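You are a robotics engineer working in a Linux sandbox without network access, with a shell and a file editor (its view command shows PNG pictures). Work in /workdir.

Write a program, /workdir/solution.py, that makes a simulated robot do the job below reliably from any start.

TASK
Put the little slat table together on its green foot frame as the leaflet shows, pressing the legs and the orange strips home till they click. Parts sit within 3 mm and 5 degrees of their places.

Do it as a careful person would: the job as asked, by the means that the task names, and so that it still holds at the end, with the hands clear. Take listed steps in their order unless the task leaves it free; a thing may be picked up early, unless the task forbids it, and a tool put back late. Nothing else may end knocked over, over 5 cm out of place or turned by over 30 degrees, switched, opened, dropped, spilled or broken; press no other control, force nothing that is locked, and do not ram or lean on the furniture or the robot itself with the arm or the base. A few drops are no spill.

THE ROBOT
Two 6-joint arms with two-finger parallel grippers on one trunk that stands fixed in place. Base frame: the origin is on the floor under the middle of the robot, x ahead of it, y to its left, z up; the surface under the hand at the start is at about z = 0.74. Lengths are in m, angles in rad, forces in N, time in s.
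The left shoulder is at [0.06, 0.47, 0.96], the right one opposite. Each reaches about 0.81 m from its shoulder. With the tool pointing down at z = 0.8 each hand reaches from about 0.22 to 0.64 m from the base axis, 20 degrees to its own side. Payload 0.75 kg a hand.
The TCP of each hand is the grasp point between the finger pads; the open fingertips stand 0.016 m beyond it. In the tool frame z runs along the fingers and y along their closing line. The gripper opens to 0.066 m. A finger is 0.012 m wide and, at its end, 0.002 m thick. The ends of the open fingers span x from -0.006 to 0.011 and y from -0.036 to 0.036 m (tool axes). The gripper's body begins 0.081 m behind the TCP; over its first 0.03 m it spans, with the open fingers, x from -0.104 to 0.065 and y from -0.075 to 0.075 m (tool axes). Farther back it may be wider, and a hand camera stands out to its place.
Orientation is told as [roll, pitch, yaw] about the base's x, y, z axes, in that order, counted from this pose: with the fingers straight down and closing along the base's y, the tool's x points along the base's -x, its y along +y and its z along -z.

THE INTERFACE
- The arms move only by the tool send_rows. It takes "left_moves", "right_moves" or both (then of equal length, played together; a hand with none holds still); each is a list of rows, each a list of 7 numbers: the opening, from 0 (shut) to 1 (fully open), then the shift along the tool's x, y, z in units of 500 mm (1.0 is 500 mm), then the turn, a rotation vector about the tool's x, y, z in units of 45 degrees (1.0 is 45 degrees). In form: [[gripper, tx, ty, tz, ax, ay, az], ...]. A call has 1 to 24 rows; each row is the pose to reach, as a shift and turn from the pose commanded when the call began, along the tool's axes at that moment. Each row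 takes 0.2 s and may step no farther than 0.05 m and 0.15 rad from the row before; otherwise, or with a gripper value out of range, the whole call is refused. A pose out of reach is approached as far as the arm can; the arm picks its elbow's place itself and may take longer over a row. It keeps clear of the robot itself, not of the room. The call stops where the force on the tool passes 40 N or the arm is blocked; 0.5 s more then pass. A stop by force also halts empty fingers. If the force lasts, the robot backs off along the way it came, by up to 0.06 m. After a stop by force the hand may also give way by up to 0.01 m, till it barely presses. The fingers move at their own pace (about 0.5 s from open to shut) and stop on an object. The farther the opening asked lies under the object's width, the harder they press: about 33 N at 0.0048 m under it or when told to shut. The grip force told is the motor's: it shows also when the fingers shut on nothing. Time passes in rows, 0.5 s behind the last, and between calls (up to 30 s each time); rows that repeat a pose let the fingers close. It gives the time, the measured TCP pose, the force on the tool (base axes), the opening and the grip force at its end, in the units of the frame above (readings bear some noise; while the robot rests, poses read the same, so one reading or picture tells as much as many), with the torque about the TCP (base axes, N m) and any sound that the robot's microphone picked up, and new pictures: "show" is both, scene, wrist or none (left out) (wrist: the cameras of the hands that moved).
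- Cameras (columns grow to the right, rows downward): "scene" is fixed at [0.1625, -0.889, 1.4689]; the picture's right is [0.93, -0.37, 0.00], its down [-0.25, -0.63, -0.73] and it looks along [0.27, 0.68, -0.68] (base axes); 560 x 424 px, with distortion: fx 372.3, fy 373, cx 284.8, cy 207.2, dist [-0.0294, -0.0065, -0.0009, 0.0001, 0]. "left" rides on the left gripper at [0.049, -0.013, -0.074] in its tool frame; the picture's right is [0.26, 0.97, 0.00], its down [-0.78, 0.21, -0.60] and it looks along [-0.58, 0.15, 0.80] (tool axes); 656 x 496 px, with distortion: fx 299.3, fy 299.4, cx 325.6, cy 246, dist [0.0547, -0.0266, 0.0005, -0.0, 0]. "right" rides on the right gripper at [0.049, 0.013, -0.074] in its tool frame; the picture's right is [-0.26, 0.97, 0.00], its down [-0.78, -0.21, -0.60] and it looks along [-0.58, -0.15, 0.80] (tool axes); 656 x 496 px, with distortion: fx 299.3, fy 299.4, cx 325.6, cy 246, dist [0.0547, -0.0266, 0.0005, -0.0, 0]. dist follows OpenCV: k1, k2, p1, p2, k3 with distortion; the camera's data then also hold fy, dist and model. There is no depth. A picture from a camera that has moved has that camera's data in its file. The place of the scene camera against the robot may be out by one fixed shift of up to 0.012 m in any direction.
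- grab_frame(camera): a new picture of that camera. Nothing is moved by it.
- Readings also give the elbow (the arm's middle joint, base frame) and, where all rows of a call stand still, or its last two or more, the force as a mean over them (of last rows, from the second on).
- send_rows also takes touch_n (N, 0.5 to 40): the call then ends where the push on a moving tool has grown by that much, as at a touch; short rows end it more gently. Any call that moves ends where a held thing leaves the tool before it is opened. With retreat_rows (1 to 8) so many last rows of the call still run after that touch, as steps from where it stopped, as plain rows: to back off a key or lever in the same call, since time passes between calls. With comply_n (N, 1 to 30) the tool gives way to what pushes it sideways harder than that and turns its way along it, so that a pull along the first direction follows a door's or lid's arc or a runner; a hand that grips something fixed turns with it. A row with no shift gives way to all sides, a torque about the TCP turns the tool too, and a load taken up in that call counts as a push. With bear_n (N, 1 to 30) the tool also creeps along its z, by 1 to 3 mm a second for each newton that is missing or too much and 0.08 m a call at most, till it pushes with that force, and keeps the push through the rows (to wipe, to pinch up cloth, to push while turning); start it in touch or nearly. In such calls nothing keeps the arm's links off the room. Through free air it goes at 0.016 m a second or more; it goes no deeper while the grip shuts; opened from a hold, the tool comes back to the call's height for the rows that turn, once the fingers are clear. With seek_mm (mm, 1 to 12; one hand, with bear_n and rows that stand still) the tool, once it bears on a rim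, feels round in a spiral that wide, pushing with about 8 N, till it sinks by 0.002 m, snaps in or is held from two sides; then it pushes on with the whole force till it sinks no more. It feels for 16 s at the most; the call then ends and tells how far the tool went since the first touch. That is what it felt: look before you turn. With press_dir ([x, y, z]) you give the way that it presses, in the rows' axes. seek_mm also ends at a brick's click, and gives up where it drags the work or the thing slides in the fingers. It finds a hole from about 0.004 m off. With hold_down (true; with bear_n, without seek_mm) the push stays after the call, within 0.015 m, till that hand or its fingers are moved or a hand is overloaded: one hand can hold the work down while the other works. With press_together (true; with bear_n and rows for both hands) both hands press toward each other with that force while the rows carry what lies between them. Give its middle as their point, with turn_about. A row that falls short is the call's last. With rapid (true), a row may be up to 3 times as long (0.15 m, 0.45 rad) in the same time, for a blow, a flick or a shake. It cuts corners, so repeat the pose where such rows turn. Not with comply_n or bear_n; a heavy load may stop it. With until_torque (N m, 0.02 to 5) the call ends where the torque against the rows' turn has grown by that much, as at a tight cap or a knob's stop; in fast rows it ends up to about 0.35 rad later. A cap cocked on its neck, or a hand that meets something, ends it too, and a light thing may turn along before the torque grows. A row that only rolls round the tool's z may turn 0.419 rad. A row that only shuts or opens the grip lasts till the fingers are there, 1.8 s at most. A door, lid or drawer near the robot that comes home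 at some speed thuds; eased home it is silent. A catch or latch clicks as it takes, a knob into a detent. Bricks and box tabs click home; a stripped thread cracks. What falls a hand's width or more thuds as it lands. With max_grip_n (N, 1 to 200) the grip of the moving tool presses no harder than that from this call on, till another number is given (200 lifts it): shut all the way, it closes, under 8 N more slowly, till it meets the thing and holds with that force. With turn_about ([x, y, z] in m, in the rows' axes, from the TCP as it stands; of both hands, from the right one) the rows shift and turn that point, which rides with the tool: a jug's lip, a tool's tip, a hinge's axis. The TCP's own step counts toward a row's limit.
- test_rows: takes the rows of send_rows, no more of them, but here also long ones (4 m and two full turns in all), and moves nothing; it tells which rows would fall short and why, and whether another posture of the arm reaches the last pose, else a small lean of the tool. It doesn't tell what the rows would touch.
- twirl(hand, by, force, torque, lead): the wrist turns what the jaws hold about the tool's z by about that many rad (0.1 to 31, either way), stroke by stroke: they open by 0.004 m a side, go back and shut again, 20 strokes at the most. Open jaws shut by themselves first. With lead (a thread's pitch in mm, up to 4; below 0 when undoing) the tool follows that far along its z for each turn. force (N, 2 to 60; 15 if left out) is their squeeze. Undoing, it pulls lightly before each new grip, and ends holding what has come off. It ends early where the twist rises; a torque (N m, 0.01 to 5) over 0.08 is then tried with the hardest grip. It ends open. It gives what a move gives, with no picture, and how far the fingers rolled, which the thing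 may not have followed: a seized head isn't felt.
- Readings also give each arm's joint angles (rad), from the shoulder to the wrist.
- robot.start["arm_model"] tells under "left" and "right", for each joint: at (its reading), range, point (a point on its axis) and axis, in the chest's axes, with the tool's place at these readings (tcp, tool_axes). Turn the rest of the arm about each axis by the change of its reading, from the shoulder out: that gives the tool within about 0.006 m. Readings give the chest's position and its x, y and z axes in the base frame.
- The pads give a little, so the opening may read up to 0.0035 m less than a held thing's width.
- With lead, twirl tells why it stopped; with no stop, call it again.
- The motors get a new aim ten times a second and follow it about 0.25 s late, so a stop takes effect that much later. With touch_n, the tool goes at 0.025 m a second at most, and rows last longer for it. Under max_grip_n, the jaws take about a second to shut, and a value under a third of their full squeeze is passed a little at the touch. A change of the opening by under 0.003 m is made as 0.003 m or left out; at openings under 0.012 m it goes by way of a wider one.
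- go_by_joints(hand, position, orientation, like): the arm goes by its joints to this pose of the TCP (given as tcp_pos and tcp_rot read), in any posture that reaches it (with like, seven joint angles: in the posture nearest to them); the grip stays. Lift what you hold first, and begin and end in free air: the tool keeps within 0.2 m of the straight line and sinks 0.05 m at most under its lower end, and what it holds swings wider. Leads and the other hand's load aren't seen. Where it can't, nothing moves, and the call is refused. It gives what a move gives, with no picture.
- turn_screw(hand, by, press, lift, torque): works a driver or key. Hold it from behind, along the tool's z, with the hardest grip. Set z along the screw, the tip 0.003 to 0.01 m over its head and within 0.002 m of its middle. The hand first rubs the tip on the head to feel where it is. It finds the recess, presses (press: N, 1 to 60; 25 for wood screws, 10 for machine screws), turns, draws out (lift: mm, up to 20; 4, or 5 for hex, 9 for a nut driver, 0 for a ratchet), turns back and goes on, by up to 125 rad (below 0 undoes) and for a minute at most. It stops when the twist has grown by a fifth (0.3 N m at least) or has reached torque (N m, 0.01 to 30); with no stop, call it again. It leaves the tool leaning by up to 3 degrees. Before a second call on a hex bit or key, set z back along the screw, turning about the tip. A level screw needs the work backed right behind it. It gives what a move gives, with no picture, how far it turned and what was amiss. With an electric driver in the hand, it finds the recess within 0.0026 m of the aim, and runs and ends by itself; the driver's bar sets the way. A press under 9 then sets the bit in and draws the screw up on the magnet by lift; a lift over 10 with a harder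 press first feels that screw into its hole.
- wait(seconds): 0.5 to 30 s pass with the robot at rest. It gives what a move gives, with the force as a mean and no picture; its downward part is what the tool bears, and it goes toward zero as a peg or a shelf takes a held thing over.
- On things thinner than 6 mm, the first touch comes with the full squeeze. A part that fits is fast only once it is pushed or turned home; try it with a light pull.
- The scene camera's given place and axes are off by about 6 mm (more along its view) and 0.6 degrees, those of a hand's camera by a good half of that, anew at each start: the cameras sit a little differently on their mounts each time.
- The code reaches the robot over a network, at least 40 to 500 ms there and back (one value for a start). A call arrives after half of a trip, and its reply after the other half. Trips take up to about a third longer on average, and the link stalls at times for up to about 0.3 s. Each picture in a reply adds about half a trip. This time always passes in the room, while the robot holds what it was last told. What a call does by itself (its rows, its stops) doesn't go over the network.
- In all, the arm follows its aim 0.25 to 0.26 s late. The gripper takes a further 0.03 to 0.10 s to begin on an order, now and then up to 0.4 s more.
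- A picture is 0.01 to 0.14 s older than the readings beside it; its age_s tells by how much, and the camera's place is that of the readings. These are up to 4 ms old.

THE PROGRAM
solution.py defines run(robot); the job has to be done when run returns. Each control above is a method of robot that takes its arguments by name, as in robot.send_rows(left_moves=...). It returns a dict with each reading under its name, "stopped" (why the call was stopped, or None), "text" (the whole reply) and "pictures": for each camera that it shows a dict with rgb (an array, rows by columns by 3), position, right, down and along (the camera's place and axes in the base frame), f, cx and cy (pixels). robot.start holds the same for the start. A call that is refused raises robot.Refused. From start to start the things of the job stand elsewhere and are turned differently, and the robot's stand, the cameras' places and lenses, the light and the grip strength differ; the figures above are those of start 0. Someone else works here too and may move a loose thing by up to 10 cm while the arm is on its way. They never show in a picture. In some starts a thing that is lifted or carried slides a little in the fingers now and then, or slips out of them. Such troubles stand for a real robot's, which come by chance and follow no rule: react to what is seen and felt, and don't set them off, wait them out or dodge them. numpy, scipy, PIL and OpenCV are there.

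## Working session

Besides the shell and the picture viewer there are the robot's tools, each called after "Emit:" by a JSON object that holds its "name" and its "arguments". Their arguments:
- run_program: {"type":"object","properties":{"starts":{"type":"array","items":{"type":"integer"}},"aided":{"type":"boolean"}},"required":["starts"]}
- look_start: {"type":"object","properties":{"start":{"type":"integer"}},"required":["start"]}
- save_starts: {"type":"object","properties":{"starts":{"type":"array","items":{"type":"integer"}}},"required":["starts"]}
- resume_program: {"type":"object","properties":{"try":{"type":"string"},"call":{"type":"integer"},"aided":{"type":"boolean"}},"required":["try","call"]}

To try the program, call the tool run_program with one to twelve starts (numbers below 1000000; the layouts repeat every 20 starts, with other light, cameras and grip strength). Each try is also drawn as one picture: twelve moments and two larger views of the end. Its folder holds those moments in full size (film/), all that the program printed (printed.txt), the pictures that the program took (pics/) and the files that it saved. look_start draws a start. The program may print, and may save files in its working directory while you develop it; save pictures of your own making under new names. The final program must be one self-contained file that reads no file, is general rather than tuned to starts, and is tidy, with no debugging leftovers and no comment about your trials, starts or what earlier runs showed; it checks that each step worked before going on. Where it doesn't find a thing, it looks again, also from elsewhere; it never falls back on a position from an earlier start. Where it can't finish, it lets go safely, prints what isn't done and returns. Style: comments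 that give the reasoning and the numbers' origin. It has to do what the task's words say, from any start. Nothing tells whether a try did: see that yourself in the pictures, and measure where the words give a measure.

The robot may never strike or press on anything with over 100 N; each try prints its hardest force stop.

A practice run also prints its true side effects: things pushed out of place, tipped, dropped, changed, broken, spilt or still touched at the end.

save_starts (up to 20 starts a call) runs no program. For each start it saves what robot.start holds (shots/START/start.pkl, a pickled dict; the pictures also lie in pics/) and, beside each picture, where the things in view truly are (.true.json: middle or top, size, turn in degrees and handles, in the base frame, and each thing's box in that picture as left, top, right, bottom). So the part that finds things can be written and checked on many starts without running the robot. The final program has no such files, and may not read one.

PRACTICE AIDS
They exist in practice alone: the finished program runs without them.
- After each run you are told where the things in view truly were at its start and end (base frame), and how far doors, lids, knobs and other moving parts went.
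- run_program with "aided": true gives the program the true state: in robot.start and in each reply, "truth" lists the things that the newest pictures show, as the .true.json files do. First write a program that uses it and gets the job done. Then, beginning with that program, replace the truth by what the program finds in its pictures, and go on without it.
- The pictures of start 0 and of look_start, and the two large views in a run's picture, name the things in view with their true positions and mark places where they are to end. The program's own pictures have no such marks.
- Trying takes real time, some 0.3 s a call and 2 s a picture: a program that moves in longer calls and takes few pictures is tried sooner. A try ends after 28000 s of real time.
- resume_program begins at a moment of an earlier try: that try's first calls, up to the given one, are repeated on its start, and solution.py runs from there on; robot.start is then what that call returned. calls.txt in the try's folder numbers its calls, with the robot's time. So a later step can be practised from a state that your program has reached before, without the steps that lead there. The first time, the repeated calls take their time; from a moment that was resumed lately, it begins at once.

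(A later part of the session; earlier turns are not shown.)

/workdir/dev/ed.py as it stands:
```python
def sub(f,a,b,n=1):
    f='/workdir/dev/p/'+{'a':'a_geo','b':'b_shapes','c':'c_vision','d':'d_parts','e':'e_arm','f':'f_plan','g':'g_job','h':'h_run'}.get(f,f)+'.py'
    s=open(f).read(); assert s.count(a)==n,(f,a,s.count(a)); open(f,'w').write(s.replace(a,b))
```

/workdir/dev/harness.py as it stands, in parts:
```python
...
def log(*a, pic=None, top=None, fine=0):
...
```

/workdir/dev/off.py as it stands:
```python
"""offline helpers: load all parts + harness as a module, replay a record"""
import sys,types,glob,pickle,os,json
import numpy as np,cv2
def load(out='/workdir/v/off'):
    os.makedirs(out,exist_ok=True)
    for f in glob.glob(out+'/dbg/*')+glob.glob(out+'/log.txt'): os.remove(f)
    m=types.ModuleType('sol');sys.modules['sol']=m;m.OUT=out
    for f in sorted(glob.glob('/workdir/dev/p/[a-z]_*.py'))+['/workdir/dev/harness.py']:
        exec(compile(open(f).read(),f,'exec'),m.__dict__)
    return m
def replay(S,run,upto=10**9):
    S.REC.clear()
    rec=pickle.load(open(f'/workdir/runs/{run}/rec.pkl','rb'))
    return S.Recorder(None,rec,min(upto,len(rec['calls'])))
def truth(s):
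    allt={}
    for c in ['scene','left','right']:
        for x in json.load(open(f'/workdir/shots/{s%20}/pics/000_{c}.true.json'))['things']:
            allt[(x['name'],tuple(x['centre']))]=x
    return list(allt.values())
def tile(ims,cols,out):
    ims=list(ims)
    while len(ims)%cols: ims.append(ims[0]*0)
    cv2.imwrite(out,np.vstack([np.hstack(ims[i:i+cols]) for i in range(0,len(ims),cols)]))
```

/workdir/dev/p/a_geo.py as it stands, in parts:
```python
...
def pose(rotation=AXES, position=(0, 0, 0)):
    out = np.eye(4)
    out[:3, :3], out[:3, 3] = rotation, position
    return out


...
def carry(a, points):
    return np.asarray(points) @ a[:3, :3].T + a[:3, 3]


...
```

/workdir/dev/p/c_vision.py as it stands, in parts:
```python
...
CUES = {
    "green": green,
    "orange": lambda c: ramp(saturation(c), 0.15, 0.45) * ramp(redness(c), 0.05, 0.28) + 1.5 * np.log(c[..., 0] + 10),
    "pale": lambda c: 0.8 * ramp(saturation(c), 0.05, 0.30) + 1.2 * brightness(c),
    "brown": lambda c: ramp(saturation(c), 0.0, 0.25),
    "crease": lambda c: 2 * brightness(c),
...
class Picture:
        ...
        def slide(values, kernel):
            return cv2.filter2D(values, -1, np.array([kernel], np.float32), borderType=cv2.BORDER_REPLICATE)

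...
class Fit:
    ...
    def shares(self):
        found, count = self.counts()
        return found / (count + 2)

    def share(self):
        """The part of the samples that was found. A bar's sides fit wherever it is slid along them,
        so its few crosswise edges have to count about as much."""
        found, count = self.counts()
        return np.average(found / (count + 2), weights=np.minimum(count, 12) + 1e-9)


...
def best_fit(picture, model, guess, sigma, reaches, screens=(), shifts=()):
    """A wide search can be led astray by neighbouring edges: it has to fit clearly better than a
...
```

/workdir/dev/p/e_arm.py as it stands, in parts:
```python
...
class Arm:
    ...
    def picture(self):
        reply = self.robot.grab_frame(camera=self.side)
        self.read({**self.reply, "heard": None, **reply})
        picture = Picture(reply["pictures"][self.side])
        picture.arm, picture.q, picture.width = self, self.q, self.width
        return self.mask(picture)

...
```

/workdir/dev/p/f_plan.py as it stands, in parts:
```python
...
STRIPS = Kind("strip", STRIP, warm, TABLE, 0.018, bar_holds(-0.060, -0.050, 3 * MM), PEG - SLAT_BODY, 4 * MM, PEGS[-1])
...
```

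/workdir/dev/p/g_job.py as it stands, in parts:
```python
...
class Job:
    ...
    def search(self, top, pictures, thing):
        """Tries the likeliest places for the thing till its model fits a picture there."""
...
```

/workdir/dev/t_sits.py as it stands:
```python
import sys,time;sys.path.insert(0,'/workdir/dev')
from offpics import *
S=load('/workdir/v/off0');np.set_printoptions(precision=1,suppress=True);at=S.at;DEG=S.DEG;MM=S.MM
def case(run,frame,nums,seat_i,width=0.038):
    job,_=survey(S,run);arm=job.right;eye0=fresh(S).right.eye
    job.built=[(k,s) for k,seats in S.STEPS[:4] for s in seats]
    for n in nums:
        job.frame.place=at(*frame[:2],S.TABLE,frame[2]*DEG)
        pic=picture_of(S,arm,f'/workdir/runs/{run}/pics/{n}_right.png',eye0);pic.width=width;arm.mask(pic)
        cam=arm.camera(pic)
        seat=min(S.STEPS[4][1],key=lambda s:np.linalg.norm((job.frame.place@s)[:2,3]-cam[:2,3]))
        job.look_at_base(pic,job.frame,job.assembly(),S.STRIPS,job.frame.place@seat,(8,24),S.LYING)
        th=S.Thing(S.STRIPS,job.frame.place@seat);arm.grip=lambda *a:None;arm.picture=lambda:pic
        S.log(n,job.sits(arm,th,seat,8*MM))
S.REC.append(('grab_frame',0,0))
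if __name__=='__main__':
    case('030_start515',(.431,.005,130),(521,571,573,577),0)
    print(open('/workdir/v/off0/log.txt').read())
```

```bash
cd /workdir/dev; cat ev.py | head -40; cat harness.py | head -80; python t_sits.py 2>&1 | tail -20; ls /workdir/v/off0/dbg | head -20; cat /workdir/runs/030_start515/printed.txt; cat /workdir/runs/030_start522/printed.txt
```

```text
import sys;sys.path.insert(0,'/workdir/dev')
from off import *
NAME={'rail':'pegged rail','strip':'keeper strip','holder':'leg holder','frame':'foot frame','leg':'table leg'}
def true_places(S,s):
    T=truth(s);out={}
    for x in T:
        yaw=x['yaw']+(90 if x['name'] in('pegged rail','keeper strip') else 0)
        out.setdefault(x['name'],[]).append(S.at(x['centre'][0],x['centre'][1],x['centre'][2]-x['size'][2]/2,yaw*S.DEG))
    L=out['table leg'];c=np.mean([p[:3,3] for p in L],0);out['leg holder']=[S.at(c[0],c[1],0.74,S.heading(L[0]))]
    return out
def err(S,tp,name,place):
    c=tp[NAME.get(name,name)];t=min(c,key=lambda p:np.linalg.norm(p[:2,3]-place[:2,3]))
    return (place[:2,3]-t[:2,3])*1000,((S.heading(place)-S.heading(t))/S.DEG+90)%180-90,t
# ---- development harness (not part of the final program)
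import pickle, os, time, traceback
np.set_printoptions(precision=3, formatter={'float': lambda v: '%.1f' % v}, suppress=True, linewidth=200)
REC = []; NPIC = [0]; OUT = globals().get('OUT', '.'); QUIET = [False]
def _overlay(pic, fits, sc=1.5):
    im = cv2.resize(np.clip(pic.rgb[:, :, ::-1], 0, 255).astype(np.uint8), None, fx=sc, fy=sc, interpolation=cv2.INTER_CUBIC)
    cv2.drawContours(im, cv2.findContours(cv2.resize(pic.covered, None, fx=sc, fy=sc, interpolation=cv2.INTER_NEAREST), cv2.RETR_LIST, cv2.CHAIN_APPROX_NONE)[0], -1, (255, 200, 0), 1)
    for f in fits:
        if f is None or len(f.points) == 0: continue
        for u, ok in zip(pic.project(carry(f.pose, f.points)), f.found):
            cv2.circle(im, tuple(np.round(((u + .5) * sc - .5) * 8).astype(int)), 9, (255, 0, 255) if ok else (0, 255, 255), -1, cv2.LINE_AA, 3)
    return im
def log(*a, pic=None, top=None, fine=0):
    if fine == 2:
        with open(OUT + '/drive.pkl', 'ab') as f: pickle.dump(a, f)
        return
    tag = ''
    if pic is not None or top is not None:
        NPIC[0] += 1; tag = f'[{NPIC[0]:03d}]'; os.makedirs(OUT + '/dbg', exist_ok=True)
        im = _overlay(pic[0], pic[1:]) if pic is not None else cv2.resize(np.clip(top.rgb[::-1, ::-1, ::-1], 0, 255).astype(np.uint8), None, fx=2, fy=2)
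        cv2.imwrite(f'{OUT}/dbg/{NPIC[0]:03d}.jpg', im)
        if pic is not None:
            P = pic[0]
            with open(f'{OUT}/dbg/{NPIC[0]:03d}.pkl', 'wb') as f: pickle.dump(dict(what=a[:2], call=max(i for i, r in enumerate(REC) if r and r[0] == 'grab_frame'), covered=np.packbits(P.covered), camera=P.arm.camera(P), eye=P.arm.eye, width=P.width, poses=[x.pose for x in pic[1:]], args=[_plain(getattr(x, 'args', None)) for x in pic[1:]]), f)
    with open(OUT + '/log.txt', 'a') as f: print(f'#{len(REC)}', *a, tag, file=f)
class Recorder:
    """Records all replies; the first ones may come from an earlier record."""
    def __init__(self, robot, earlier=None, upto=0):
        self.robot, self.earlier, self.upto = robot, earlier, upto
        self.start = earlier['start'] if earlier else robot.start
        self.Refused = getattr(robot, 'Refused', Exception)
    def __getattr__(self, name):
        def call(**kw):
            if self.earlier and len(REC) < self.upto:
                n, k, r = self.earlier['calls'][len(REC)]
                assert n == name, (len(REC), n, name)
            else:
                r = getattr(self.robot, name)(**kw)
            REC.append((name, kw, r))
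            if r.get('stopped'): log('STOPPED', r['stopped'][:200])
            snd = [l for l in r['text'].split('\n') if 'sound' in l.lower() or 'heard' in l.lower()]
            if snd: log('SOUND', snd)
            return r
        return call
class _P(pickle.Pickler):
    def persistent_id(self, o):
        if isinstance(o, Recorder) or o is ROBOT[0]: return '@robot'
        for i, (_, seats) in enumerate(STEPS):
            for j, seat in enumerate(seats):
                if o is seat: return f'@seat {i} {j}'
        if isinstance(o, (type, Kind)) or callable(o):
            for k, v in globals().items():
                if v is o and k not in ('np', 'cv2'): return k
class _U(pickle.Unpickler):
    def persistent_load(self, k): return ROBOT[0] if k == '@robot' else STEPS[int(k.split()[1])][1][int(k.split()[2])] if k.startswith('@seat') else globals()[k]
ROBOT = [0]
def checkpoint(job):
    os.makedirs(OUT + '/ck', exist_ok=True); log('CHECKPOINT')
    with open(f'{OUT}/ck/{len(REC)}.pkl', 'wb') as f: _P(f).dump(job)
def restore(run, call):
    """the job as it was at that call of an earlier try"""
    with open(f'/workdir/runs/{run}/ck/{call}.pkl', 'rb') as f: job = _U(f).load()
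    REC.extend([None] * call); return job
def dev_run(robot, body):
    ROBOT[0] = rec = Recorder(robot); t = time.time()
    try: body(rec)
    except BaseException:
        log(traceback.format_exc()); print(traceback.format_exc()[-400:])
    log('END', round(time.time() - t))
    pickle.dump({'start': rec.start, 'calls': REC}, open('rec.pkl', 'wb'))
_fit_model = fit_model
def fit_model(picture, model, guess, sigma, reach, screens=()):
    fit = _fit_model(picture, model, guess, sigma, reach, screens); fit.args = (model, guess, sigma, reach, screens); return fit
def tr(arm, names, above=0.0):
    T = arm.reply.get('truth') or []
    for x in (T if isinstance(T, list) else T.get('things', [])):
        if any(n in x['name'] for n in names) and x['centre'][2] > above: log('   truth', x['name'], np.array(x['centre']) * 1000, x.get('yaw'))
def _plain(a):
    if a is None: return None
    f = lambda m: [(type(s).__name__, s.__dict__) for s in m]
#1 table 476 [63.4 72.2 54.5  0. ] [-10.2  -6.    2.   -6.2  -3.4 -24.1] [001]
#1 table 476 [63.8 73.  54.5  0. ] [-0.1 -0.   0.1 -0.9  0.6 -0.2] [002]
#1 sits strip 180 [40.3 49.3 31.2  0. ] [ 0.8 -1.2  3.9  0.8 -0.5  5.4] [003]
#1 521 True 
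#1 table 471 [62.1 70.9 53.3  0. ] [-7.1 -5.8  2.1  1.2 -3.9 -6.1] [004]
#1 table 472 [58.6 70.5 46.7  0. ] [ 0.   0.1  0.1  0.4 -1.4  1.2] [005]
#1 sits strip 180 [40.  48.7 31.2  0. ] [ 0.8 -0.2  3.4  0.7 -1.3  3.3] [006]
#1 571 False 
#1 table 553 [53.3 67.6 43.5  0. ] [-7.2 -6.1  1.5 -0.5 -5.1 -8.5] [007]
#1 table 553 [53.4 66.9 44.4  0. ] [ 0.1  0.1  0.1  0.  -0.7  0.6] [008]
#1 sits strip 180 [49.4 39.5 59.4  0. ] [ 2.1 -0.6 -4.6  1.8 -2.   6.1] [009]
#1 573 True 
#1 table 680 [66.9 80.7 53.2  0. ] [-7.5 -6.4  2.  -2.5 -2.2 -7.1] [010]
#1 table 681 [67.1 80.3 53.9  0. ] [ 0.  -0.1  0.  -0.4 -0.3  0. ] [011]
#1 sits strip 180 [46.9 62.5 31.2  0. ] [ 0.6  0.2  0.7  0.6 -1.1  0.1] [012]
#1 577 True 

001.jpg
001.pkl
002.jpg
002.pkl
003.jpg
003.pkl
004.jpg
004.pkl
005.jpg
005.pkl
006.jpg
006.pkl
007.jpg
007.pkl
008.jpg
008.pkl
009.jpg
009.pkl
010.jpg
010.pkl
Fitting a strip: it is not right down on its seat.
Fitting a strip: it is not right down on its seat.
Fitting a strip: the strip is not where it was.
Giving up: the strip cannot be brought within reach. Not fitted: 2 x strip.
Fitting a dark slat: the left arm stopped: stopped in row 4 (left hand): the held thing left the tool; the commanded pose is now the measured one.
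Fitting a pale slat: the left arm stopped: stopped in row 5 (left hand): the held thing left the tool; the commanded pose is now the measured one.
Fitting a pale slat: the left arm stopped: stopped in row 4 (left hand): the held thing left the tool; the commanded pose is now the measured one.
Fitting a strip: it is not right down on its seat.
Fitting a strip: it is not right down on its seat.
```

```bash
cd /workdir; python - <<'E'
import cv2,numpy as np
ims=[cv2.imread(f'v/off0/dbg/{n:03d}.jpg') for n in (3,6,9,12)]
ims=[cv2.resize(i,None,fx=.75,fy=.75,interpolation=cv2.INTER_AREA) for i in ims]
cv2.imwrite('v/m.png',np.vstack([np.hstack(ims[:2]),np.hstack(ims[2:])]))
E
grep -n "" runs/030_start515/calls.txt | sed -n '515,600p' | cut -c1-90 | awk 'NR%1==0' | head -90
```

```text
515:515 598.2 s send_rows
516:516 599.1 s send_rows
517:517 599.9 s send_rows
518:518 600.8 s send_rows
519:519 600.9 s grab_frame
520:520 601.9 s send_rows
521:521 602.6 s send_rows
522:522 602.6 s grab_frame
523:523 603.8 s send_rows
524:524 605.0 s send_rows
525:525 605.9 s send_rows
526:526 606.0 s grab_frame
527:527 607.4 s send_rows
528:528 607.5 s grab_frame
529:529 608.5 s send_rows
530:530 609.4 s send_rows
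531:531 611.2 s send_rows
532:532 611.2 s grab_frame
533:533 622.1 s send_rows
534:534 622.1 s grab_frame
535:535 633.7 s send_rows
536:536 633.7 s grab_frame
537:537 646.8 s send_rows
538:538 647.6 s send_rows
```

View /workdir/v/m.png

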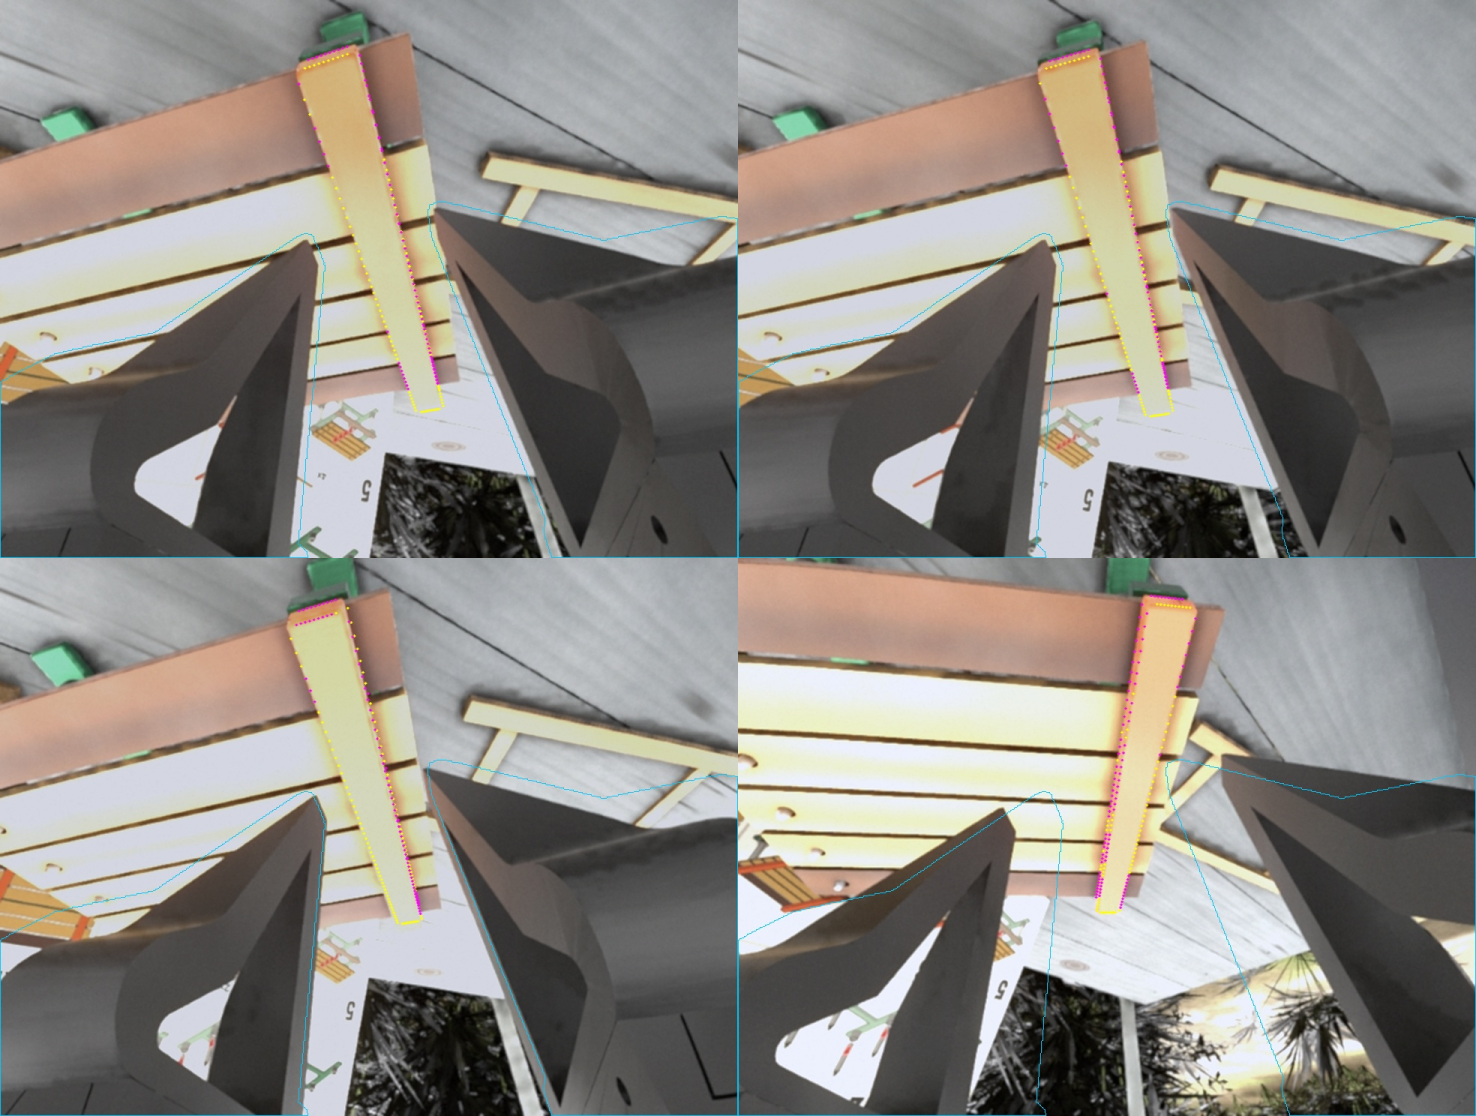

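```bash
cd /workdir/dev; cat t_cue3.py; cat off.py; cat ed.py; ls -d /workdir/runs/*/dbg | wc -l;  ls -d /workdir/runs/*/dbg | tr '\n' ' '; du -sh /workdir/runs; df -h /workdir | tail -1
```

```text
import sys,time,re;sys.path.insert(0,'/workdir/dev')
from ev import *
S=load('/workdir/v/off'+sys.argv[1]);np.set_printoptions(precision=0,suppress=True)
runs=sorted(os.path.basename(d) for p in ('020_*','022_*') for d in glob.glob('/workdir/runs/'+p))
def mk(a,b):
    w=lambda c:S.ramp((c[..., 1] - c[..., 2]) / (c[..., 1] + 8) + 0.25 * np.log((c[..., 0] + 1) / 150),a,b)
    return w,lambda c:S.ramp(S.redness(c), 0.05, 0.14) * (1 - w(c))
for run in runs[int(sys.argv[1])::2]:
    cks=sorted(int(os.path.basename(f)[:-4]) for f in glob.glob(f'/workdir/runs/{run}/ck/*.pkl'))
    if not cks: continue
    S.REC.clear();job=S.restore(run,cks[0]);R=pickle.load(open(f'/workdir/runs/{run}/rec.pkl','rb'))['calls'];pics=[]
    for call in range(cks[0]):
        if R[call][0]!='grab_frame': continue
        r=R[call][2];side=list(r['pictures'])[0];arm=getattr(job,side)
        class Rb:
            def grab_frame(self,camera): return r
        arm.reply=R[call-1][2];arm.robot=Rb();pics.append(arm.picture())
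    for a,b in ((.18,.27),(.15,.21)):
        w,br=mk(a,b)
        top=S.TopView(pics[:14],S.WORK_X,S.WORK_Y,S.TABLE+.016);top.strike_out(job.frame.place,S.FRAME)
        for t in job.of_kind(S.RAILS): top.strike_out(t.place,t.kind.model)
        out=''
        for kind,n in S.KIT[1:]:
            cue=br if kind is S.DARK_SLATS else w
            out+=' | '+kind.name[:5]
            for i in range(n):
                sc,p=top.find(kind.model,cue,4*S.DEG)
                d=min(np.linalg.norm(t.place[:2,3]-p[:2,3]) for t in job.of_kind(kind))
                out+=f' {sc:.2f}'+('' if d<.025 else '!')
                if sc>=.3: top.strike_out(p,kind.model)
        out+=' || false'
        for kind in (S.PALE_SLATS,S.STRIPS,S.DARK_SLATS):
            out+=' %.2f'%top.find(kind.model,br if kind is S.DARK_SLATS else w,4*S.DEG)[0]
        print(run[-3:],a,out,flush=True)
"""offline helpers: load all parts + harness as a module, replay a record"""
import sys,types,glob,pickle,os,json
import numpy as np,cv2
def load(out='/workdir/v/off'):
    os.makedirs(out,exist_ok=True)
    for f in glob.glob(out+'/dbg/*')+glob.glob(out+'/log.txt'): os.remove(f)
    m=types.ModuleType('sol');sys.modules['sol']=m;m.OUT=out
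    for f in sorted(glob.glob('/workdir/dev/p/[a-z]_*.py'))+['/workdir/dev/harness.py']:
        exec(compile(open(f).read(),f,'exec'),m.__dict__)
    return m
def replay(S,run,upto=10**9):
    S.REC.clear()
    rec=pickle.load(open(f'/workdir/runs/{run}/rec.pkl','rb'))
    return S.Recorder(None,rec,min(upto,len(rec['calls'])))
def truth(s):
    allt={}
    for c in ['scene','left','right']:
        for x in json.load(open(f'/workdir/shots/{s%20}/pics/000_{c}.true.json'))['things']:
            allt[(x['name'],tuple(x['centre']))]=x
    return list(allt.values())
def tile(ims,cols,out):
    ims=list(ims)
    while len(ims)%cols: ims.append(ims[0]*0)
    cv2.imwrite(out,np.vstack([np.hstack(ims[i:i+cols]) for i in range(0,len(ims),cols)]))
def sub(f,a,b,n=1):
    f='/workdir/dev/p/'+{'a':'a_geo','b':'b_shapes','c':'c_vision','d':'d_parts','e':'e_arm','f':'f_plan','g':'g_job','h':'h_run'}.get(f,f)+'.py'
    s=open(f).read(); assert s.count(a)==n,(f,a,s.count(a)); open(f,'w').write(s.replace(a,b))
54
/workdir/runs/010_start1/dbg /workdir/runs/010_start8/dbg /workdir/runs/011_start100/dbg /workdir/runs/011_start102/dbg /workdir/runs/011_start107/dbg /workdir/runs/011_start114/dbg /workdir/runs/011_start115/dbg /workdir/runs/011_start118/dbg /workdir/runs/012_start112/dbg /workdir/runs/013_start112/dbg /workdir/runs/015_start112/dbg /workdir/runs/016_start112/dbg /workdir/runs/017_start112/dbg /workdir/runs/018_start112/dbg /workdir/runs/019_start101/dbg /workdir/runs/019_start118/dbg /workdir/runs/019_start200/dbg /workdir/runs/019_start204/dbg /workdir/runs/019_start210/dbg /workdir/runs/019_start213/dbg /workdir/runs/020_start302/dbg /workdir/runs/020_start303/dbg /workdir/runs/020_start305/dbg /workdir/runs/020_start306/dbg /workdir/runs/020_start307/dbg /workdir/runs/020_start308/dbg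 /workdir/runs/020_start309/dbg /workdir/runs/020_start311/dbg /workdir/runs/020_start312/dbg /workdir/runs/020_start314/dbg /workdir/runs/020_start315/dbg /workdir/runs/020_start316/dbg /workdir/runs/021_start315/dbg /workdir/runs/022_start307/dbg /workdir/runs/022_start308/dbg /workdir/runs/022_start309/dbg /workdir/runs/022_start317/dbg /workdir/runs/022_start318/dbg /workdir/runs/022_start319/dbg /workdir/runs/022_start320/dbg /workdir/runs/022_start321/dbg /workdir/runs/022_start324/dbg /workdir/runs/022_start327/dbg /workdir/runs/022_start330/dbg /workdir/runs/022_start333/dbg /workdir/runs/024_start412/dbg /workdir/runs/024_start416/dbg /workdir/runs/025_start412/dbg /workdir/runs/026_start412/dbg /workdir/runs/027_start307/dbg /workdir/runs/028_start307/dbg /workdir/runs/029_start318/dbg /workdir/runs/031_start510/dbg /workdir/runs/032_start519/dbg 9.0G	/workdir/runs
/dev/vda        252G   11G   71G  14% /
```

```bash
cd /workdir/dev; cat t_cue.py; cat t_share.py; grep -h -E "^#[0-9]+ (sits|look|in hand) " /workdir/runs/02[0-2]_*/log.txt | awk '{k=$2" "$3; if($2=="in")k="inhand "$4; print k}' | sort | uniq -c
```

```text
import sys,time,re;sys.path.insert(0,'/workdir/dev')
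from ev import *
S=load('/workdir/v/off0');np.set_printoptions(precision=2,suppress=True)
runs=sorted(os.path.basename(d) for p in ('020_*','022_*') for d in glob.glob('/workdir/runs/'+p))
D={}
for run in runs:
    cks=sorted(int(os.path.basename(f)[:-4]) for f in glob.glob(f'/workdir/runs/{run}/ck/*.pkl'))
    if not cks: continue
    S.REC.clear();job=S.restore(run,cks[0]);R=pickle.load(open(f'/workdir/runs/{run}/rec.pkl','rb'))['calls']
    for call in range(cks[0]):
        if R[call][0]!='grab_frame': continue
        r=R[call][2];side=list(r['pictures'])[0];arm=getattr(job,side)
        class Rb:
            def grab_frame(self,camera): return r
        arm.reply=R[call-1][2];arm.robot=Rb();pic=arm.picture()
        for t in job.things:
            if t.kind is S.LEGS: continue
            L=t.kind.model[0].size
            pts=S.carry(S.inverse(arm.camera(pic))@t.place,[(x,y,t.kind.height) for x in np.linspace(-.09,.09,19) for y in (-L[1]*.25,L[1]*.25)])
            ok=pic.shows(pts)
            if ok.mean()>.9:
                c=pic.colours(pic.project(pts[ok])[None])[0]
                D.setdefault(t.kind.name,[]).append((run,call,c))
pickle.dump(D,open('/tmp/cues.pkl','wb'))
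for k,v in D.items():
    for name,f in (('warm',S.warm),('brown',S.brown),('green',S.green),('sat',S.saturation),('red',S.redness),('bright',lambda c:c.mean(-1))):
        a=np.array([np.median(f(c)) for _,_,c in v]);print(k,len(v),name,np.percentile(a,[0,1,5,25,50,75,95,99,100]))
import re,numpy as np,collections
d=collections.defaultdict(list);f=collections.defaultdict(list)
for l in open('/workdir/v/off/log.txt'):
    m=re.match(r'#\d+ sight (.*) (left|right) (\d+) (\S+)',l)
    if m: d[m[1]].append(float(m[4]))
    m=re.match(r'#\d+ found (.*?) (-?[\d.]+) \[.* (\d+) $',l)
    if m: f[m[1]].append(float(m[2]))
for k,v in d.items(): print(k,len(v),'share',np.percentile(v,[0,10,50,90]).round(2),'score',len(f[k]),np.percentile(f[k],[0,50]) if f[k] else '')
    133 inhand dark
     22 inhand foot
    319 inhand leg
    273 inhand pale
    152 inhand rail
    168 inhand strip
    135 look dark
     84 look foot
    286 look leg
    270 look pale
    154 look rail
    154 look strip
     44 sits dark
     88 sits pale
     44 sits rail
     43 sits strip
```

```bash
cd /workdir/dev; cat > t_strip0.py <<'E'
# collects the strip pictures and fits of the logged tries
import sys,re;sys.path.insert(0,'/workdir/dev')
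from ev import *
S=load('/workdir/v/off0');out=[]
for run in sorted(d for p in ('019_*','020_*','022_*') for d in glob.glob('/workdir/runs/'+p)):
    try: R=pickle.load(open(run+'/rec.pkl','rb'))['calls']
    except Exception as e: print(run,e);continue
    for f in sorted(glob.glob(run+'/dbg/*.pkl')):
        try: d=pickle.load(open(f,'rb'))
        except Exception as e: continue
        if len(d['what'])>1 and d['what'][1]=='strip' and d['what'][0] in('look','in hand','sits') and d['args'][0]:
            r=R[d['call']][2];p=dict(list(r['pictures'].values())[0]);p={k:p[k] for k in('rgb','f','fy','cx','cy','dist')}
            out.append((os.path.basename(run),os.path.basename(f)[:-4],d,p))
print(len(out));pickle.dump(out,open('/tmp/strips.pkl','wb'))
print(out[0][2]['args'])
E
python t_strip0.py
```

```text
433
[([('Box', {'place': array([[1.0, -0.0, 0.0, 0.0],
       [0.0, 1.0, 0.0, 0.0],
       [0.0, 0.0, 1.0, 0.0],
       [0.0, 0.0, 0.0, 1.0]]), 'size': (0.204, 0.018, 0.012), 'cue': 'orange', 'rounding': 0.0})], array([[0.3, 1.0, -0.0, 0.0],
       [0.8, -0.2, 0.6, -0.0],
       [0.6, -0.2, -0.8, 0.2],
       [0.0, 0.0, 0.0, 1.0]]), array([0.0, 0.0, 0.0, 0.0, 0.0, 0.0]), 8, [])]
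```

```bash
cd /workdir/dev; python - <<'E'
from ed import sub
sub('c','''            inside = CUES[cue.split()[-1]](profile[cues == cue])
            rightness[cues == cue] = slide(inside, [0.5] * 4 + [0] * 3 + [-0.5] * 4)
''','''            inside = CUES[cue.split()[-1]](profile[cues == cue])
            rightness[cues == cue] = slide(inside, [0.5] * 4 + [0] * 3 + [-0.5] * 4)
        # Orange that is burnt out passes for any colour, so any step from it to the outside may be its edge.
        burnt = slide((profile[..., 0] > 0.98 * self.white[0]).astype(np.float32), [0.25] * 4 + [0] * 7)
        rightness = np.where((cues == "orange")[:, None], np.maximum(rightness, BURNT * burnt), rightness)
''')
sub('c','PALE_WOOD = (245, 210, 145)\n','PALE_WOOD = (245, 210, 145)\nBURNT = 0.4\n')
sub('c','self.white = 255 * 150 / np.float32(table)','self.white = 255 * 150 / np.float32(table) * np.ones(3)')
E
cat > t_strip.py <<'E'
import sys,re;sys.path.insert(0,'/workdir/dev')
from ev import *
S=load('/workdir/v/off'+sys.argv[1]);np.set_printoptions(precision=2,suppress=True,formatter=None)
D=pickle.load(open('/tmp/strips.pkl','rb'))
D=[x for i,x in enumerate(D) if x[2]['what'][0]=='sits' or i%3==0]
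mk=lambda m:[getattr(S,n)(**k) for n,k in m]
REACH={'sits':(3,8,24),'look':(8,24),'in hand':(3,10,32)}
def fit(d,p,gain):
    pic=S.Picture({**p,'rgb':np.clip(p['rgb']*gain,0,255)});pic.covered=np.unpackbits(d['covered'])[:pic.covered.size].reshape(pic.covered.shape)
    m,guess,sigma,reach,screens=d['args'][0];m=mk(m)
    f=S.best_fit(pic,m,guess,sigma,REACH[d['what'][0]],mk(screens))
    return f,S.carry(f.pose@m[0].place,S.STRIPS.holes),pic
S.BURNT=0;ref=[fit(d,p,1.0)[1] for _,_,d,p in D]
for gain in map(float,sys.argv[2:]):
  for b in (0,0.3,0.5):
    S.BURNT=b;res={}
    for (run,n,d,p),r in zip(D,ref):
        f,h,pic=fit(d,p,gain);m=mk(d['args'][0][0]);R=(f.pose@m[0].place)[:3,:3]
        res.setdefault(d['what'][0],[]).append([f.share(),f.shares()[:2].min(),*(np.abs((h-r)@R).max(0)*1000)])
    for k,v in res.items():
        v=np.array(v);print(gain,b,k.ljust(8),len(v),'share',np.percentile(v[:,0],[0,5,25,50]),'min',np.percentile(v[:,1],[0,5,50]),'dx',np.percentile(v[:,2],[50,90,100]),'dy',np.percentile(v[:,3],[50,90,100]),'dz',np.percentile(v[:,4],[50,90,100]),flush=True)
E
(python t_strip.py 0 1.0 1.7 > /tmp/a.txt & python t_strip.py 1 1.35 > /tmp/b.txt; wait); cat /tmp/a.txt /tmp/b.txt
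```

```text
1.0 0 look     61 share [0.67 0.75 0.85 0.93] min [0.59 0.66 0.91] dx [0. 0. 0.] dy [0. 0. 0.] dz [0. 0. 0.]
1.0 0 in hand  69 share [0.41 0.61 0.77 0.86] min [0.38 0.57 0.81] dx [0. 0. 0.] dy [0. 0. 0.] dz [0. 0. 0.]
1.0 0 sits     53 share [0.7  0.71 0.81 0.92] min [0.48 0.54 0.91] dx [0. 0. 0.] dy [0. 0. 0.] dz [0. 0. 0.]
1.0 0.3 look     61 share [0.67 0.75 0.85 0.93] min [0.59 0.66 0.91] dx [0. 0. 0.] dy [0. 0. 0.] dz [0.   0.   0.01]
1.0 0.3 in hand  69 share [0.41 0.64 0.77 0.86] min [0.38 0.57 0.82] dx [0.   0.   0.02] dy [0.   0.   0.05] dz [0.   0.01 0.5 ]
1.0 0.3 sits     53 share [0.7  0.75 0.82 0.93] min [0.48 0.56 0.91] dx [0.   0.   0.02] dy [0.   0.   0.01] dz [0.   0.03 0.26]
1.0 0.5 look     61 share [0.67 0.75 0.85 0.93] min [0.59 0.66 0.91] dx [0. 0. 0.] dy [0. 0. 0.] dz [0.   0.   0.01]
1.0 0.5 in hand  69 share [0.41 0.64 0.78 0.86] min [0.38 0.57 0.81] dx [0.   0.   0.03] dy [0.  0.  0.1] dz [0.   0.01 0.83]
1.0 0.5 sits     53 share [0.7  0.75 0.82 0.93] min [0.48 0.56 0.91] dx [0.   0.   0.04] dy [0.   0.01 0.02] dz [0.   0.06 0.17]
1.7 0 look     61 share [0.43 0.52 0.65 0.68] min [0.23 0.31 0.45] dx [0.09 0.29 1.71] dy [0.15 0.26 0.54] dz [0.84 1.49 2.96]
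1.7 0 in hand  69 share [0.23 0.26 0.37 0.43] min [0.07 0.13 0.32] dx [0.12 0.81 2.17] dy [0.32 0.78 1.85] dz [ 1.41  6.53 11.17]
1.7 0 sits     53 share [0.18 0.23 0.39 0.44] min [0.05 0.12 0.36] dx [0.22 0.89 2.1 ] dy [0.27 0.95 2.65] dz [ 3.9   8.47 13.36]
1.7 0.3 look     61 share [0.58 0.65 0.69 0.77] min [0.25 0.45 0.64] dx [0.08 0.31 1.71] dy [0.15 0.26 0.54] dz [0.8  1.47 2.94]
1.7 0.3 in hand  69 share [0.4  0.46 0.63 0.73] min [0.2  0.31 0.64] dx [0.13 0.39 2.17] dy [0.26 0.73 1.96] dz [1.1  3.08 9.77]
1.7 0.3 sits     53 share [0.61 0.64 0.75 0.83] min [0.29 0.38 0.74] dx [0.17 0.51 1.21] dy [0.15 0.23 0.34] dz [1.   3.56 8.56]
1.7 0.5 look     61 share [0.58 0.65 0.71 0.82] min [0.25 0.45 0.75] dx [0.1  0.31 1.71] dy [0.14 0.26 0.54] dz [0.69 1.44 2.84]
1.7 0.5 in hand  69 share [0.4  0.45 0.66 0.74] min [0.21 0.33 0.66] dx [0.15 0.43 2.12] dy [0.23 0.79 1.82] dz [0.98 3.23 9.81]
1.7 0.5 sits     53 share [0.63 0.65 0.75 0.84] min [0.33 0.42 0.75] dx [0.17 0.47 1.32] dy [0.13 0.18 0.3 ] dz [1.09 2.64 6.44]
1.35 0 look     61 share [0.53 0.65 0.77 0.88] min [0.25 0.45 0.82] dx [0.04 0.22 1.66] dy [0.06 0.24 0.38] dz [0.44 0.93 2.25]
1.35 0 in hand  69 share [0.3  0.4  0.49 0.56] min [0.19 0.28 0.47] dx [0.08 0.71 1.22] dy [0.23 0.63 1.85] dz [1.18 4.42 9.71]
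1.35 0 sits     53 share [0.39 0.42 0.5  0.57] min [0.25 0.37 0.51] dx [0.1  0.45 0.6 ] dy [0.16 0.28 0.42] dz [1.35 5.35 7.99]
1.35 0.3 look     61 share [0.66 0.7  0.8  0.9 ] min [0.45 0.5  0.82] dx [0.04 0.22 1.66] dy [0.06 0.24 0.38] dz [0.44 1.03 2.25]
1.35 0.3 in hand  69 share [0.4  0.56 0.71 0.79] min [0.34 0.44 0.71] dx [0.07 0.2  1.28] dy [0.19 0.39 1.1 ] dz [0.56 1.49 4.01]
1.35 0.3 sits     53 share [0.62 0.69 0.82 0.9 ] min [0.33 0.46 0.86] dx [0.12 0.29 0.72] dy [0.12 0.22 0.32] dz [0.7  1.35 8.72]
1.35 0.5 look     61 share [0.66 0.71 0.81 0.9 ] min [0.45 0.59 0.82] dx [0.04 0.2  1.66] dy [0.06 0.22 0.38] dz [0.42 0.92 2.24]
1.35 0.5 in hand  69 share [0.36 0.56 0.73 0.8 ] min [0.34 0.46 0.73] dx [0.06 0.16 1.26] dy [0.17 0.33 0.95] dz [0.51 1.29 3.43]
1.35 0.5 sits     53 share [0.62 0.74 0.83 0.9 ] min [0.33 0.58 0.86] dx [0.12 0.31 1.05] dy [0.09 0.2  0.29] dz [0.79 1.51 5.12]
```

```bash
cd /workdir/dev; cat > t_gain0.py <<'E'
# collects a sample of all pictures and fits of the logged tries
import sys,re,random;sys.path.insert(0,'/workdir/dev')
from ev import *
S=load('/workdir/v/off0');out=[];random.seed(1)
for run in sorted(d for p in ('020_*','022_*') for d in glob.glob('/workdir/runs/'+p)):
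    R=pickle.load(open(run+'/rec.pkl','rb'))['calls'];seen={}
    fs=sorted(glob.glob(run+'/dbg/*.pkl'));random.shuffle(fs);ds={}
    for f in sorted(fs):
        try: d=pickle.load(open(f,'rb'))
        except Exception as e: continue
        if d['what'][0]=='table': d['what']=('table',last)
        else: last=d['what'][1]
        ds[f]=d
    for f in fs:
        d=ds.get(f)
        if d and d['what'][0] in('look','in hand','sits','table') and d['args'][0] and seen.get(d['what'],0)<2:
            seen[d['what']]=seen.get(d['what'],0)+1
            r=R[d['call']][2];p=dict(list(r['pictures'].values())[0]);p={k:p[k] for k in('rgb','f','fy','cx','cy','dist')}
            out.append((os.path.basename(run),os.path.basename(f)[:-4],d,p))
print(len(out));pickle.dump(out,open('/tmp/fits.pkl','wb'))
E
python t_gain0.py
cat > t_gain.py <<'E'
import sys,re;sys.path.insert(0,'/workdir/dev')
from ev import *
S=load('/workdir/v/off'+sys.argv[1]);np.set_printoptions(precision=2,suppress=True,formatter=None)
D=pickle.load(open('/tmp/fits.pkl','rb'))
keys=sorted({d['what'] for _,_,d,_ in D})[int(sys.argv[1])::2]
mk=lambda m:[getattr(S,n)(**k) for n,k in m]
REACH={'sits':(3,8,24),'look':(4,12),'in hand':(3,10,32),'table':(4,12)}
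def fit(d,p,gain):
    pic=S.Picture({**p,'rgb':np.clip(p['rgb']*gain,0,255)});pic.covered=np.unpackbits(d['covered'])[:pic.covered.size].reshape(pic.covered.shape)
    m,guess,sigma,reach,screens=d['args'][0];m=mk(m)
    f=S.best_fit(pic,m,guess,sigma,sorted({*REACH[d['what'][0]],reach}),mk(screens))
    return f
S.BURNT=.5
for k in keys:
    if len(sys.argv)>3 and not re.search(sys.argv[3],' '.join(k)): continue
    E=[x for x in D if x[2]['what']==k];ref=[fit(d,p,1.0) for _,_,d,p in E];v=[]
    for (run,n,d,p),r in zip(E,ref):
        f=fit(d,p,float(sys.argv[2]));pts=r.points if len(r.points) else np.zeros((1,3))
        v.append([r.share(),f.share(),f.shares()[:2].min(),f.found.mean(),*np.abs((S.carry(f.pose,pts)-S.carry(r.pose,pts))@r.pose[:3,:3]).max(0)*1000])
    v=np.array(v);P=np.percentile
    print(' '.join(k).ljust(18),len(v),'ref',P(v[:,0],[0,50]),'share',P(v[:,1],[0,10,50]),'min',P(v[:,2],[0,10]),'mean',P(v[:,3],[0]),'dxy',P(v[:,4:6].max(1),[50,90,100]),'dz',P(v[:,6],[50,90,100]),flush=True)
E
(python t_gain.py 0 1.4 > /tmp/a.txt & python t_gain.py 1 1.4 > /tmp/b.txt; wait); cat /tmp/a.txt /tmp/b.txt | sort
```

```text
871
in hand dark slat  42 ref [0.55 0.75] share [0.55 0.6  0.75] min [0.29 0.4 ] mean [0.63] dxy [0.02 0.06 0.1 ] dz [0.02 0.09 0.17]
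in hand foot frame 22 ref [0.45 0.56] share [0.45 0.5  0.58] min [0.27 0.3 ] mean [0.48] dxy [0.04 0.65 1.23] dz [0.03 0.55 2.16]
in hand leg        44 ref [0.35 0.73] share [0.32 0.52 0.7 ] min [0.   0.02] mean [0.51] dxy [0.06 0.4  1.17] dz [0.03 0.14 0.99]
in hand pale slat  42 ref [0.73 0.88] share [0.38 0.5  0.74] min [0.31 0.39] mean [0.39] dxy [0.06 0.42 0.55] dz [0.32 0.61 2.79]
in hand rail       42 ref [0.72 0.81] share [0.45 0.51 0.63] min [0.38 0.47] mean [0.48] dxy [0.11 0.18 0.48] dz [0.36 0.51 0.59]
in hand strip      42 ref [0.55 0.85] share [0.5  0.63 0.76] min [0.34 0.47] mean [0.54] dxy [0.23 0.4  1.22] dz [0.54 0.97 8.99]
look dark slat     42 ref [0.62 0.74] share [0.53 0.67 0.74] min [0.46 0.57] mean [0.59] dxy [0.01 0.05 0.09] dz [0.01 0.05 0.18]
look foot frame    46 ref [0.49 0.63] share [0.49 0.54 0.63] min [0.26 0.32] mean [0.5] dxy [0.03 0.44 1.38] dz [0.02 0.55 1.36]
look leg           44 ref [0.51 0.79] share [0.47 0.54 0.73] min [0.   0.21] mean [0.76] dxy [0.07 0.18 0.35] dz [0.09 0.23 0.39]
look pale slat     42 ref [0.83 0.95] share [0.55 0.61 0.86] min [0.43 0.53] mean [0.59] dxy [0.06 0.4  0.63] dz [0.35 0.64 1.12]
look rail          42 ref [0.65 0.88] share [0.59 0.65 0.75] min [0.42 0.54] mean [0.67] dxy [0.06 0.1  0.13] dz [0.25 0.48 0.69]
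look strip         42 ref [0.   0.91] share [0.   0.69 0.87] min [0.   0.62] mean [0.] dxy [0.08 0.2  0.47] dz [0.48 0.88 1.9 ]
sits dark slat     42 ref [0.54 0.77] share [0.54 0.65 0.79] min [0.29 0.44] mean [0.72] dxy [0.01 0.04 0.88] dz [0.02 0.2  0.81]
sits pale slat     42 ref [0.71 0.87] share [0.53 0.59 0.81] min [0.32 0.36] mean [0.66] dxy [0.13 0.33 0.56] dz [0.94 1.49 3.26]
sits rail          42 ref [0.71 0.83] share [0.48 0.55 0.67] min [0.46 0.52] mean [0.48] dxy [0.11 0.42 0.72] dz [0.35 0.67 1.51]
sits strip         41 ref [0.72 0.93] share [0.65 0.75 0.91] min [0.38 0.62] mean [0.84] dxy [0.2  0.37 2.22] dz [1.04 1.52 5.5 ]
table dark slat    42 ref [0.58 0.77] share [0.51 0.6  0.72] min [0.5  0.57] mean [0.57] dxy [0.15 0.31 0.76] dz [0.25 0.41 0.82]
table leg          44 ref [0.35 0.64] share [0.34 0.52 0.64] min [0.   0.39] mean [0.36] dxy [0.01 0.07 0.49] dz [0.02 0.11 0.82]
table pale slat    42 ref [0.48 0.64] share [0.43 0.49 0.58] min [0.24 0.38] mean [0.42] dxy [0.18 0.49 1.06] dz [0.23 0.61 1.55]
table rail         42 ref [0.51 0.68] share [0.52 0.59 0.68] min [0.43 0.47] mean [0.56] dxy [0.04 0.13 0.43] dz [0.03 0.31 1.39]
table strip        42 ref [0.48 0.62] share [0.49 0.54 0.6 ] min [0.42 0.44] mean [0.5] dxy [0.16 0.44 1.03] dz [0.16 0.52 1.12]
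```

```bash
cd /workdir/dev; python - <<'E'
from ed import sub
sub('c','PALE_WOOD = (245, 210, 145)\nBURNT = 0.4\n','PALE_WOOD = (245, 210, 145)\n')
sub('c','''        # Orange that is burnt out passes for any colour, so any step from it to the outside may be its edge.
        burnt = slide((profile[..., 0] > 0.98 * self.white[0]).astype(np.float32), [0.25] * 4 + [0] * 7)
        rightness = np.where((cues == "orange")[:, None], np.maximum(rightness, BURNT * burnt), rightness)
''','''        # Orange whose red is burnt out passes for pale wood, so any step out of it counts as half right.
        burnt = (profile[..., 0] > self.white[0]) & (cues == "orange")[:, None]
        rightness = np.maximum(rightness, slide(np.float32(burnt), [0.5 / 4] * 4 + [0] * 7))
''')
sub('c','self.white = 255 * 150 / np.float32(table) * np.ones(3)','self.white = 250 * 150 / np.float32(table)  # above this a channel is burnt out')
sub('c','if len(grey) else 150\n','if len(grey) else [150] * 3\n')
sub('c','colours > 0.98 * picture.white','colours > picture.white')
E
sed -i 's/^S.BURNT.*//' t_gain.py; python t_sits.py | grep -v table
grep -h "left the tool" /workdir/runs/*/printed.txt | cut -c1-80 | sort | uniq -c
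python - <<'E'
import glob,pickle,numpy as np
for f in sorted(glob.glob('/workdir/runs/*/log.txt')):
    L=[l for l in open(f) if 'STOPPED' in l and 'left the tool' in l]
    if not L: continue
    try: R=pickle.load(open(f[:-7]+'rec.pkl','rb'))['calls']
    except Exception as e: continue
    for l in L:
        n=int(l.split()[0][1:]);k=[i for i in range(len(R)) if R[i] and 'left the tool' in str(R[i][2].get('stopped'))]
    for i in k:
        side='left' if 'left_moves' in R[i][1] else 'right'
        print(f.split('/')[3],i,len(R[i][1][side+'_moves']),R[i][2]['stopped'][:18],np.round(R[i-1][2][side+'_tcp_pos'],3),np.round(R[i][2][side+'_tcp_pos'],3))
E
```

```text
#1 sits strip 180 [75.7 88.8 62.5  0. ] [ 0.9 -1.1  0.8  0.8 -0.5  5.5] [003]
#1 521 True 
#1 sits strip 180 [75.  87.5 62.5  0. ] [ 0.8 -0.1  1.   0.8 -1.3  3.5] [006]
#1 571 True 
#1 sits strip 180 [73.4 84.2 62.5  0. ] [ 1.7 -0.5  1.4  1.6 -1.4  5.6] [009]
#1 573 True 
#1 sits strip 180 [71.7 80.9 62.5  0. ] [ 0.6  0.1  0.3  0.6 -1.1  0.1] [012]
#1 577 True 

      1 <run_path>.Trouble: the right arm stopped: stopped in row 1 (right hand): the he
      1 Fitting a dark slat: the left arm stopped: stopped in row 4 (left hand): the hel
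      2 Fitting a pale slat: the left arm stopped: stopped in row 4 (left hand): the hel
      2 Fitting a pale slat: the left arm stopped: stopped in row 5 (left hand): the hel
      1 Fitting a rail: the right arm stopped: stopped in row 1 (right hand): the held t
      1 Fitting a strip: the right arm stopped: stopped in row 1 (right hand): the held 
      1 Fitting a strip: the right arm stopped: stopped in row 5 (right hand): the held 
      1 Moving the foot frame: the right arm stopped: stopped in row 4 (right hand): the
      1 Moving the foot frame: the right arm stopped: stopped in row 5 (right hand): the
      1 Moving the rail: the right arm stopped: stopped in row 4 (right hand): the held 
      1 Moving the strip: the right arm stopped: stopped in row 5 (right hand): the held
      1 Setting a strip right: the right arm stopped: stopped in row 5 (right hand): the
      1 Setting a strip right: the right arm stopped: stopped in row 6 (right hand): the
019_start118 368 5 stopped in row 5 ( [0.32  0.19  0.771] [0.323 0.185 0.809]
019_start118 387 4 stopped in row 4 ( [0.316 0.188 0.772] [0.315 0.187 0.802]
019_start200 452 19 stopped in row 4 ( [0.452 0.261 0.802] [0.451 0.261 0.895]
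020_start305 297 4 stopped in row 4 ( [0.344 0.377 0.771] [0.348 0.376 0.807]
020_start309 360 21 stopped in row 6 ( [0.267 0.308 0.804] [0.279 0.299 0.948]
020_start316 47 22 stopped in row 1 ( [ 0.33  -0.211  0.79 ] [ 0.33  -0.21   0.792]
020_start316 81 10 stopped in row 10  [ 0.33  -0.059  0.935] [ 0.333 -0.057  0.81 ]
020_start316 96 4 stopped in row 4 ( [ 0.334 -0.059  0.757] [ 0.333 -0.062  0.78 ]
022_start309 407 24 stopped in row 1 ( [0.266 0.46  0.802] [0.266 0.46  0.81 ]
022_start317 197 4 stopped in row 4 ( [ 0.335 -0.219  0.76 ] [ 0.336 -0.217  0.792]
022_start320 224 4 stopped in row 4 ( [ 0.412 -0.534  0.759] [ 0.414 -0.535  0.791]
022_start320 278 24 stopped in row 1 ( [ 0.435 -0.319  0.789] [ 0.435 -0.319  0.795]
024_start412 335 4 stopped in row 4 ( [0.327 0.324 0.771] [0.331 0.322 0.803]
024_start412 357 19 stopped in row 5 ( [0.325 0.325 0.799] [0.323 0.322 0.924]
024_start416 47 22 stopped in row 4 ( [ 0.33  -0.211  0.788] [ 0.331 -0.213  0.885]Traceback (most recent call last):
  File "<stdin>", line 11, in <module>
KeyError: 'right_tcp_pos'
```

```bash
cd /workdir/dev; (timeout 560 python t_again.py 0 '020_*' '022_*' '024_*' '027_*' > /tmp/a.txt 2>&1 & timeout 560 python t_again.py 1 '020_*' '022_*' '024_*' '027_*' > /tmp/b.txt 2>&1; wait); cat /tmp/a.txt /tmp/b.txt | cut -c1-200
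```

```text
303 553 kinds [(False, 163, np.float64(0.95))] | face 0.15425682 0.0 | again strip  [ 313.1 -179.9  738.3   16.6  -13.9  -13. ]
309 366 kinds [(False, 163, np.float64(0.94)), (True, 98, np.float64(0.72))] | again pale slat  [  306.1   296.9   754.2    -8.5   -37.  -3100.4]
311 239 kinds [(False, 176, np.float64(0.9))] | again rail  [ 361.3 -281.1  739.6   -6.2  -17.9 2828.1]
309 413 kinds [(False, 144, np.float64(0.95))] | again pale slat  [ 327.5  453.5  752.8    7.1   -3.7 3117.5]
320 230 kinds [(False, 242, np.float64(0.84)), (True, 70, np.float64(0.7))] | again rail  [ 447.6 -519.4  740.4   -3.8   -4.   265.2]
412 341 kinds [(False, 139, np.float64(0.95))] | again pale slat  [ 384.7  324.2  753.3   20.1    4.1 3029.5]
416 324 kinds [(False, 99, np.float64(0.76))] | again dark slat  [ 360.6  324.9  751.8    6.7   -2.8 2957.7]
307 160 kinds [(False, 169, np.float64(0.94))] | face -73.950554 0.0 | again strip (back) [ 553.6 -602.2  738.4  -18.3  -16.8  250.4]
307 184 kinds [(False, 146, np.float64(0.88)), (True, 94, np.float64(0.74))] | face 0.4306078 0.0 | again strip  [ 519.1 -621.8  738.3   -2.8   -5.3  145.6]
305 303 kinds [(False, 101, np.float64(0.73))] | again dark slat  [408.3 377.1 752.3   2.6   6.3  10. ]
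309 534 kinds [(False, 165, np.float64(0.93)), (True, 120, np.float64(0.78))] | face -0.88887215 0.0 | again strip  [ 279.4 -148.1  739.6  -21.7  -33.5 3010.3]
316 53 kinds [(False, 244, np.float64(0.86)), (True, 70, np.float64(0.7))] | again rail  [ 371.1 -210.   739.9    2.9   -3.5   -4. ]
317 204 kinds [(False, 246, np.float64(0.97)), (True, 69, np.float64(0.69))] | again rail  [ 291.4 -204.   740.6   -7.7   -4.2 2945.5]
320 284 kinds [(False, 248, np.float64(0.86)), (True, 70, np.float64(0.7))] | again rail  [ 385.3 -306.9  741.1    0.2  -11.8 2800.8]
416 53 kinds [(False, 247, np.float64(0.98)), (True, 70, np.float64(0.7))] | again rail  [ 367.3 -193.6  740.7    3.1   -2.  -167.1]
307 154 kinds [(False, 162, np.float64(0.92))] | face -65.34786 0.0 | again strip (back) [ 514.7 -551.6  739.7  -52.2  -10.   264.8]
412 363 kinds [(True, 117, np.float64(0.76))] | again pale slat (side) [  369.4   332.1   749.8   -10.2    -6.3 -3094.3]
```

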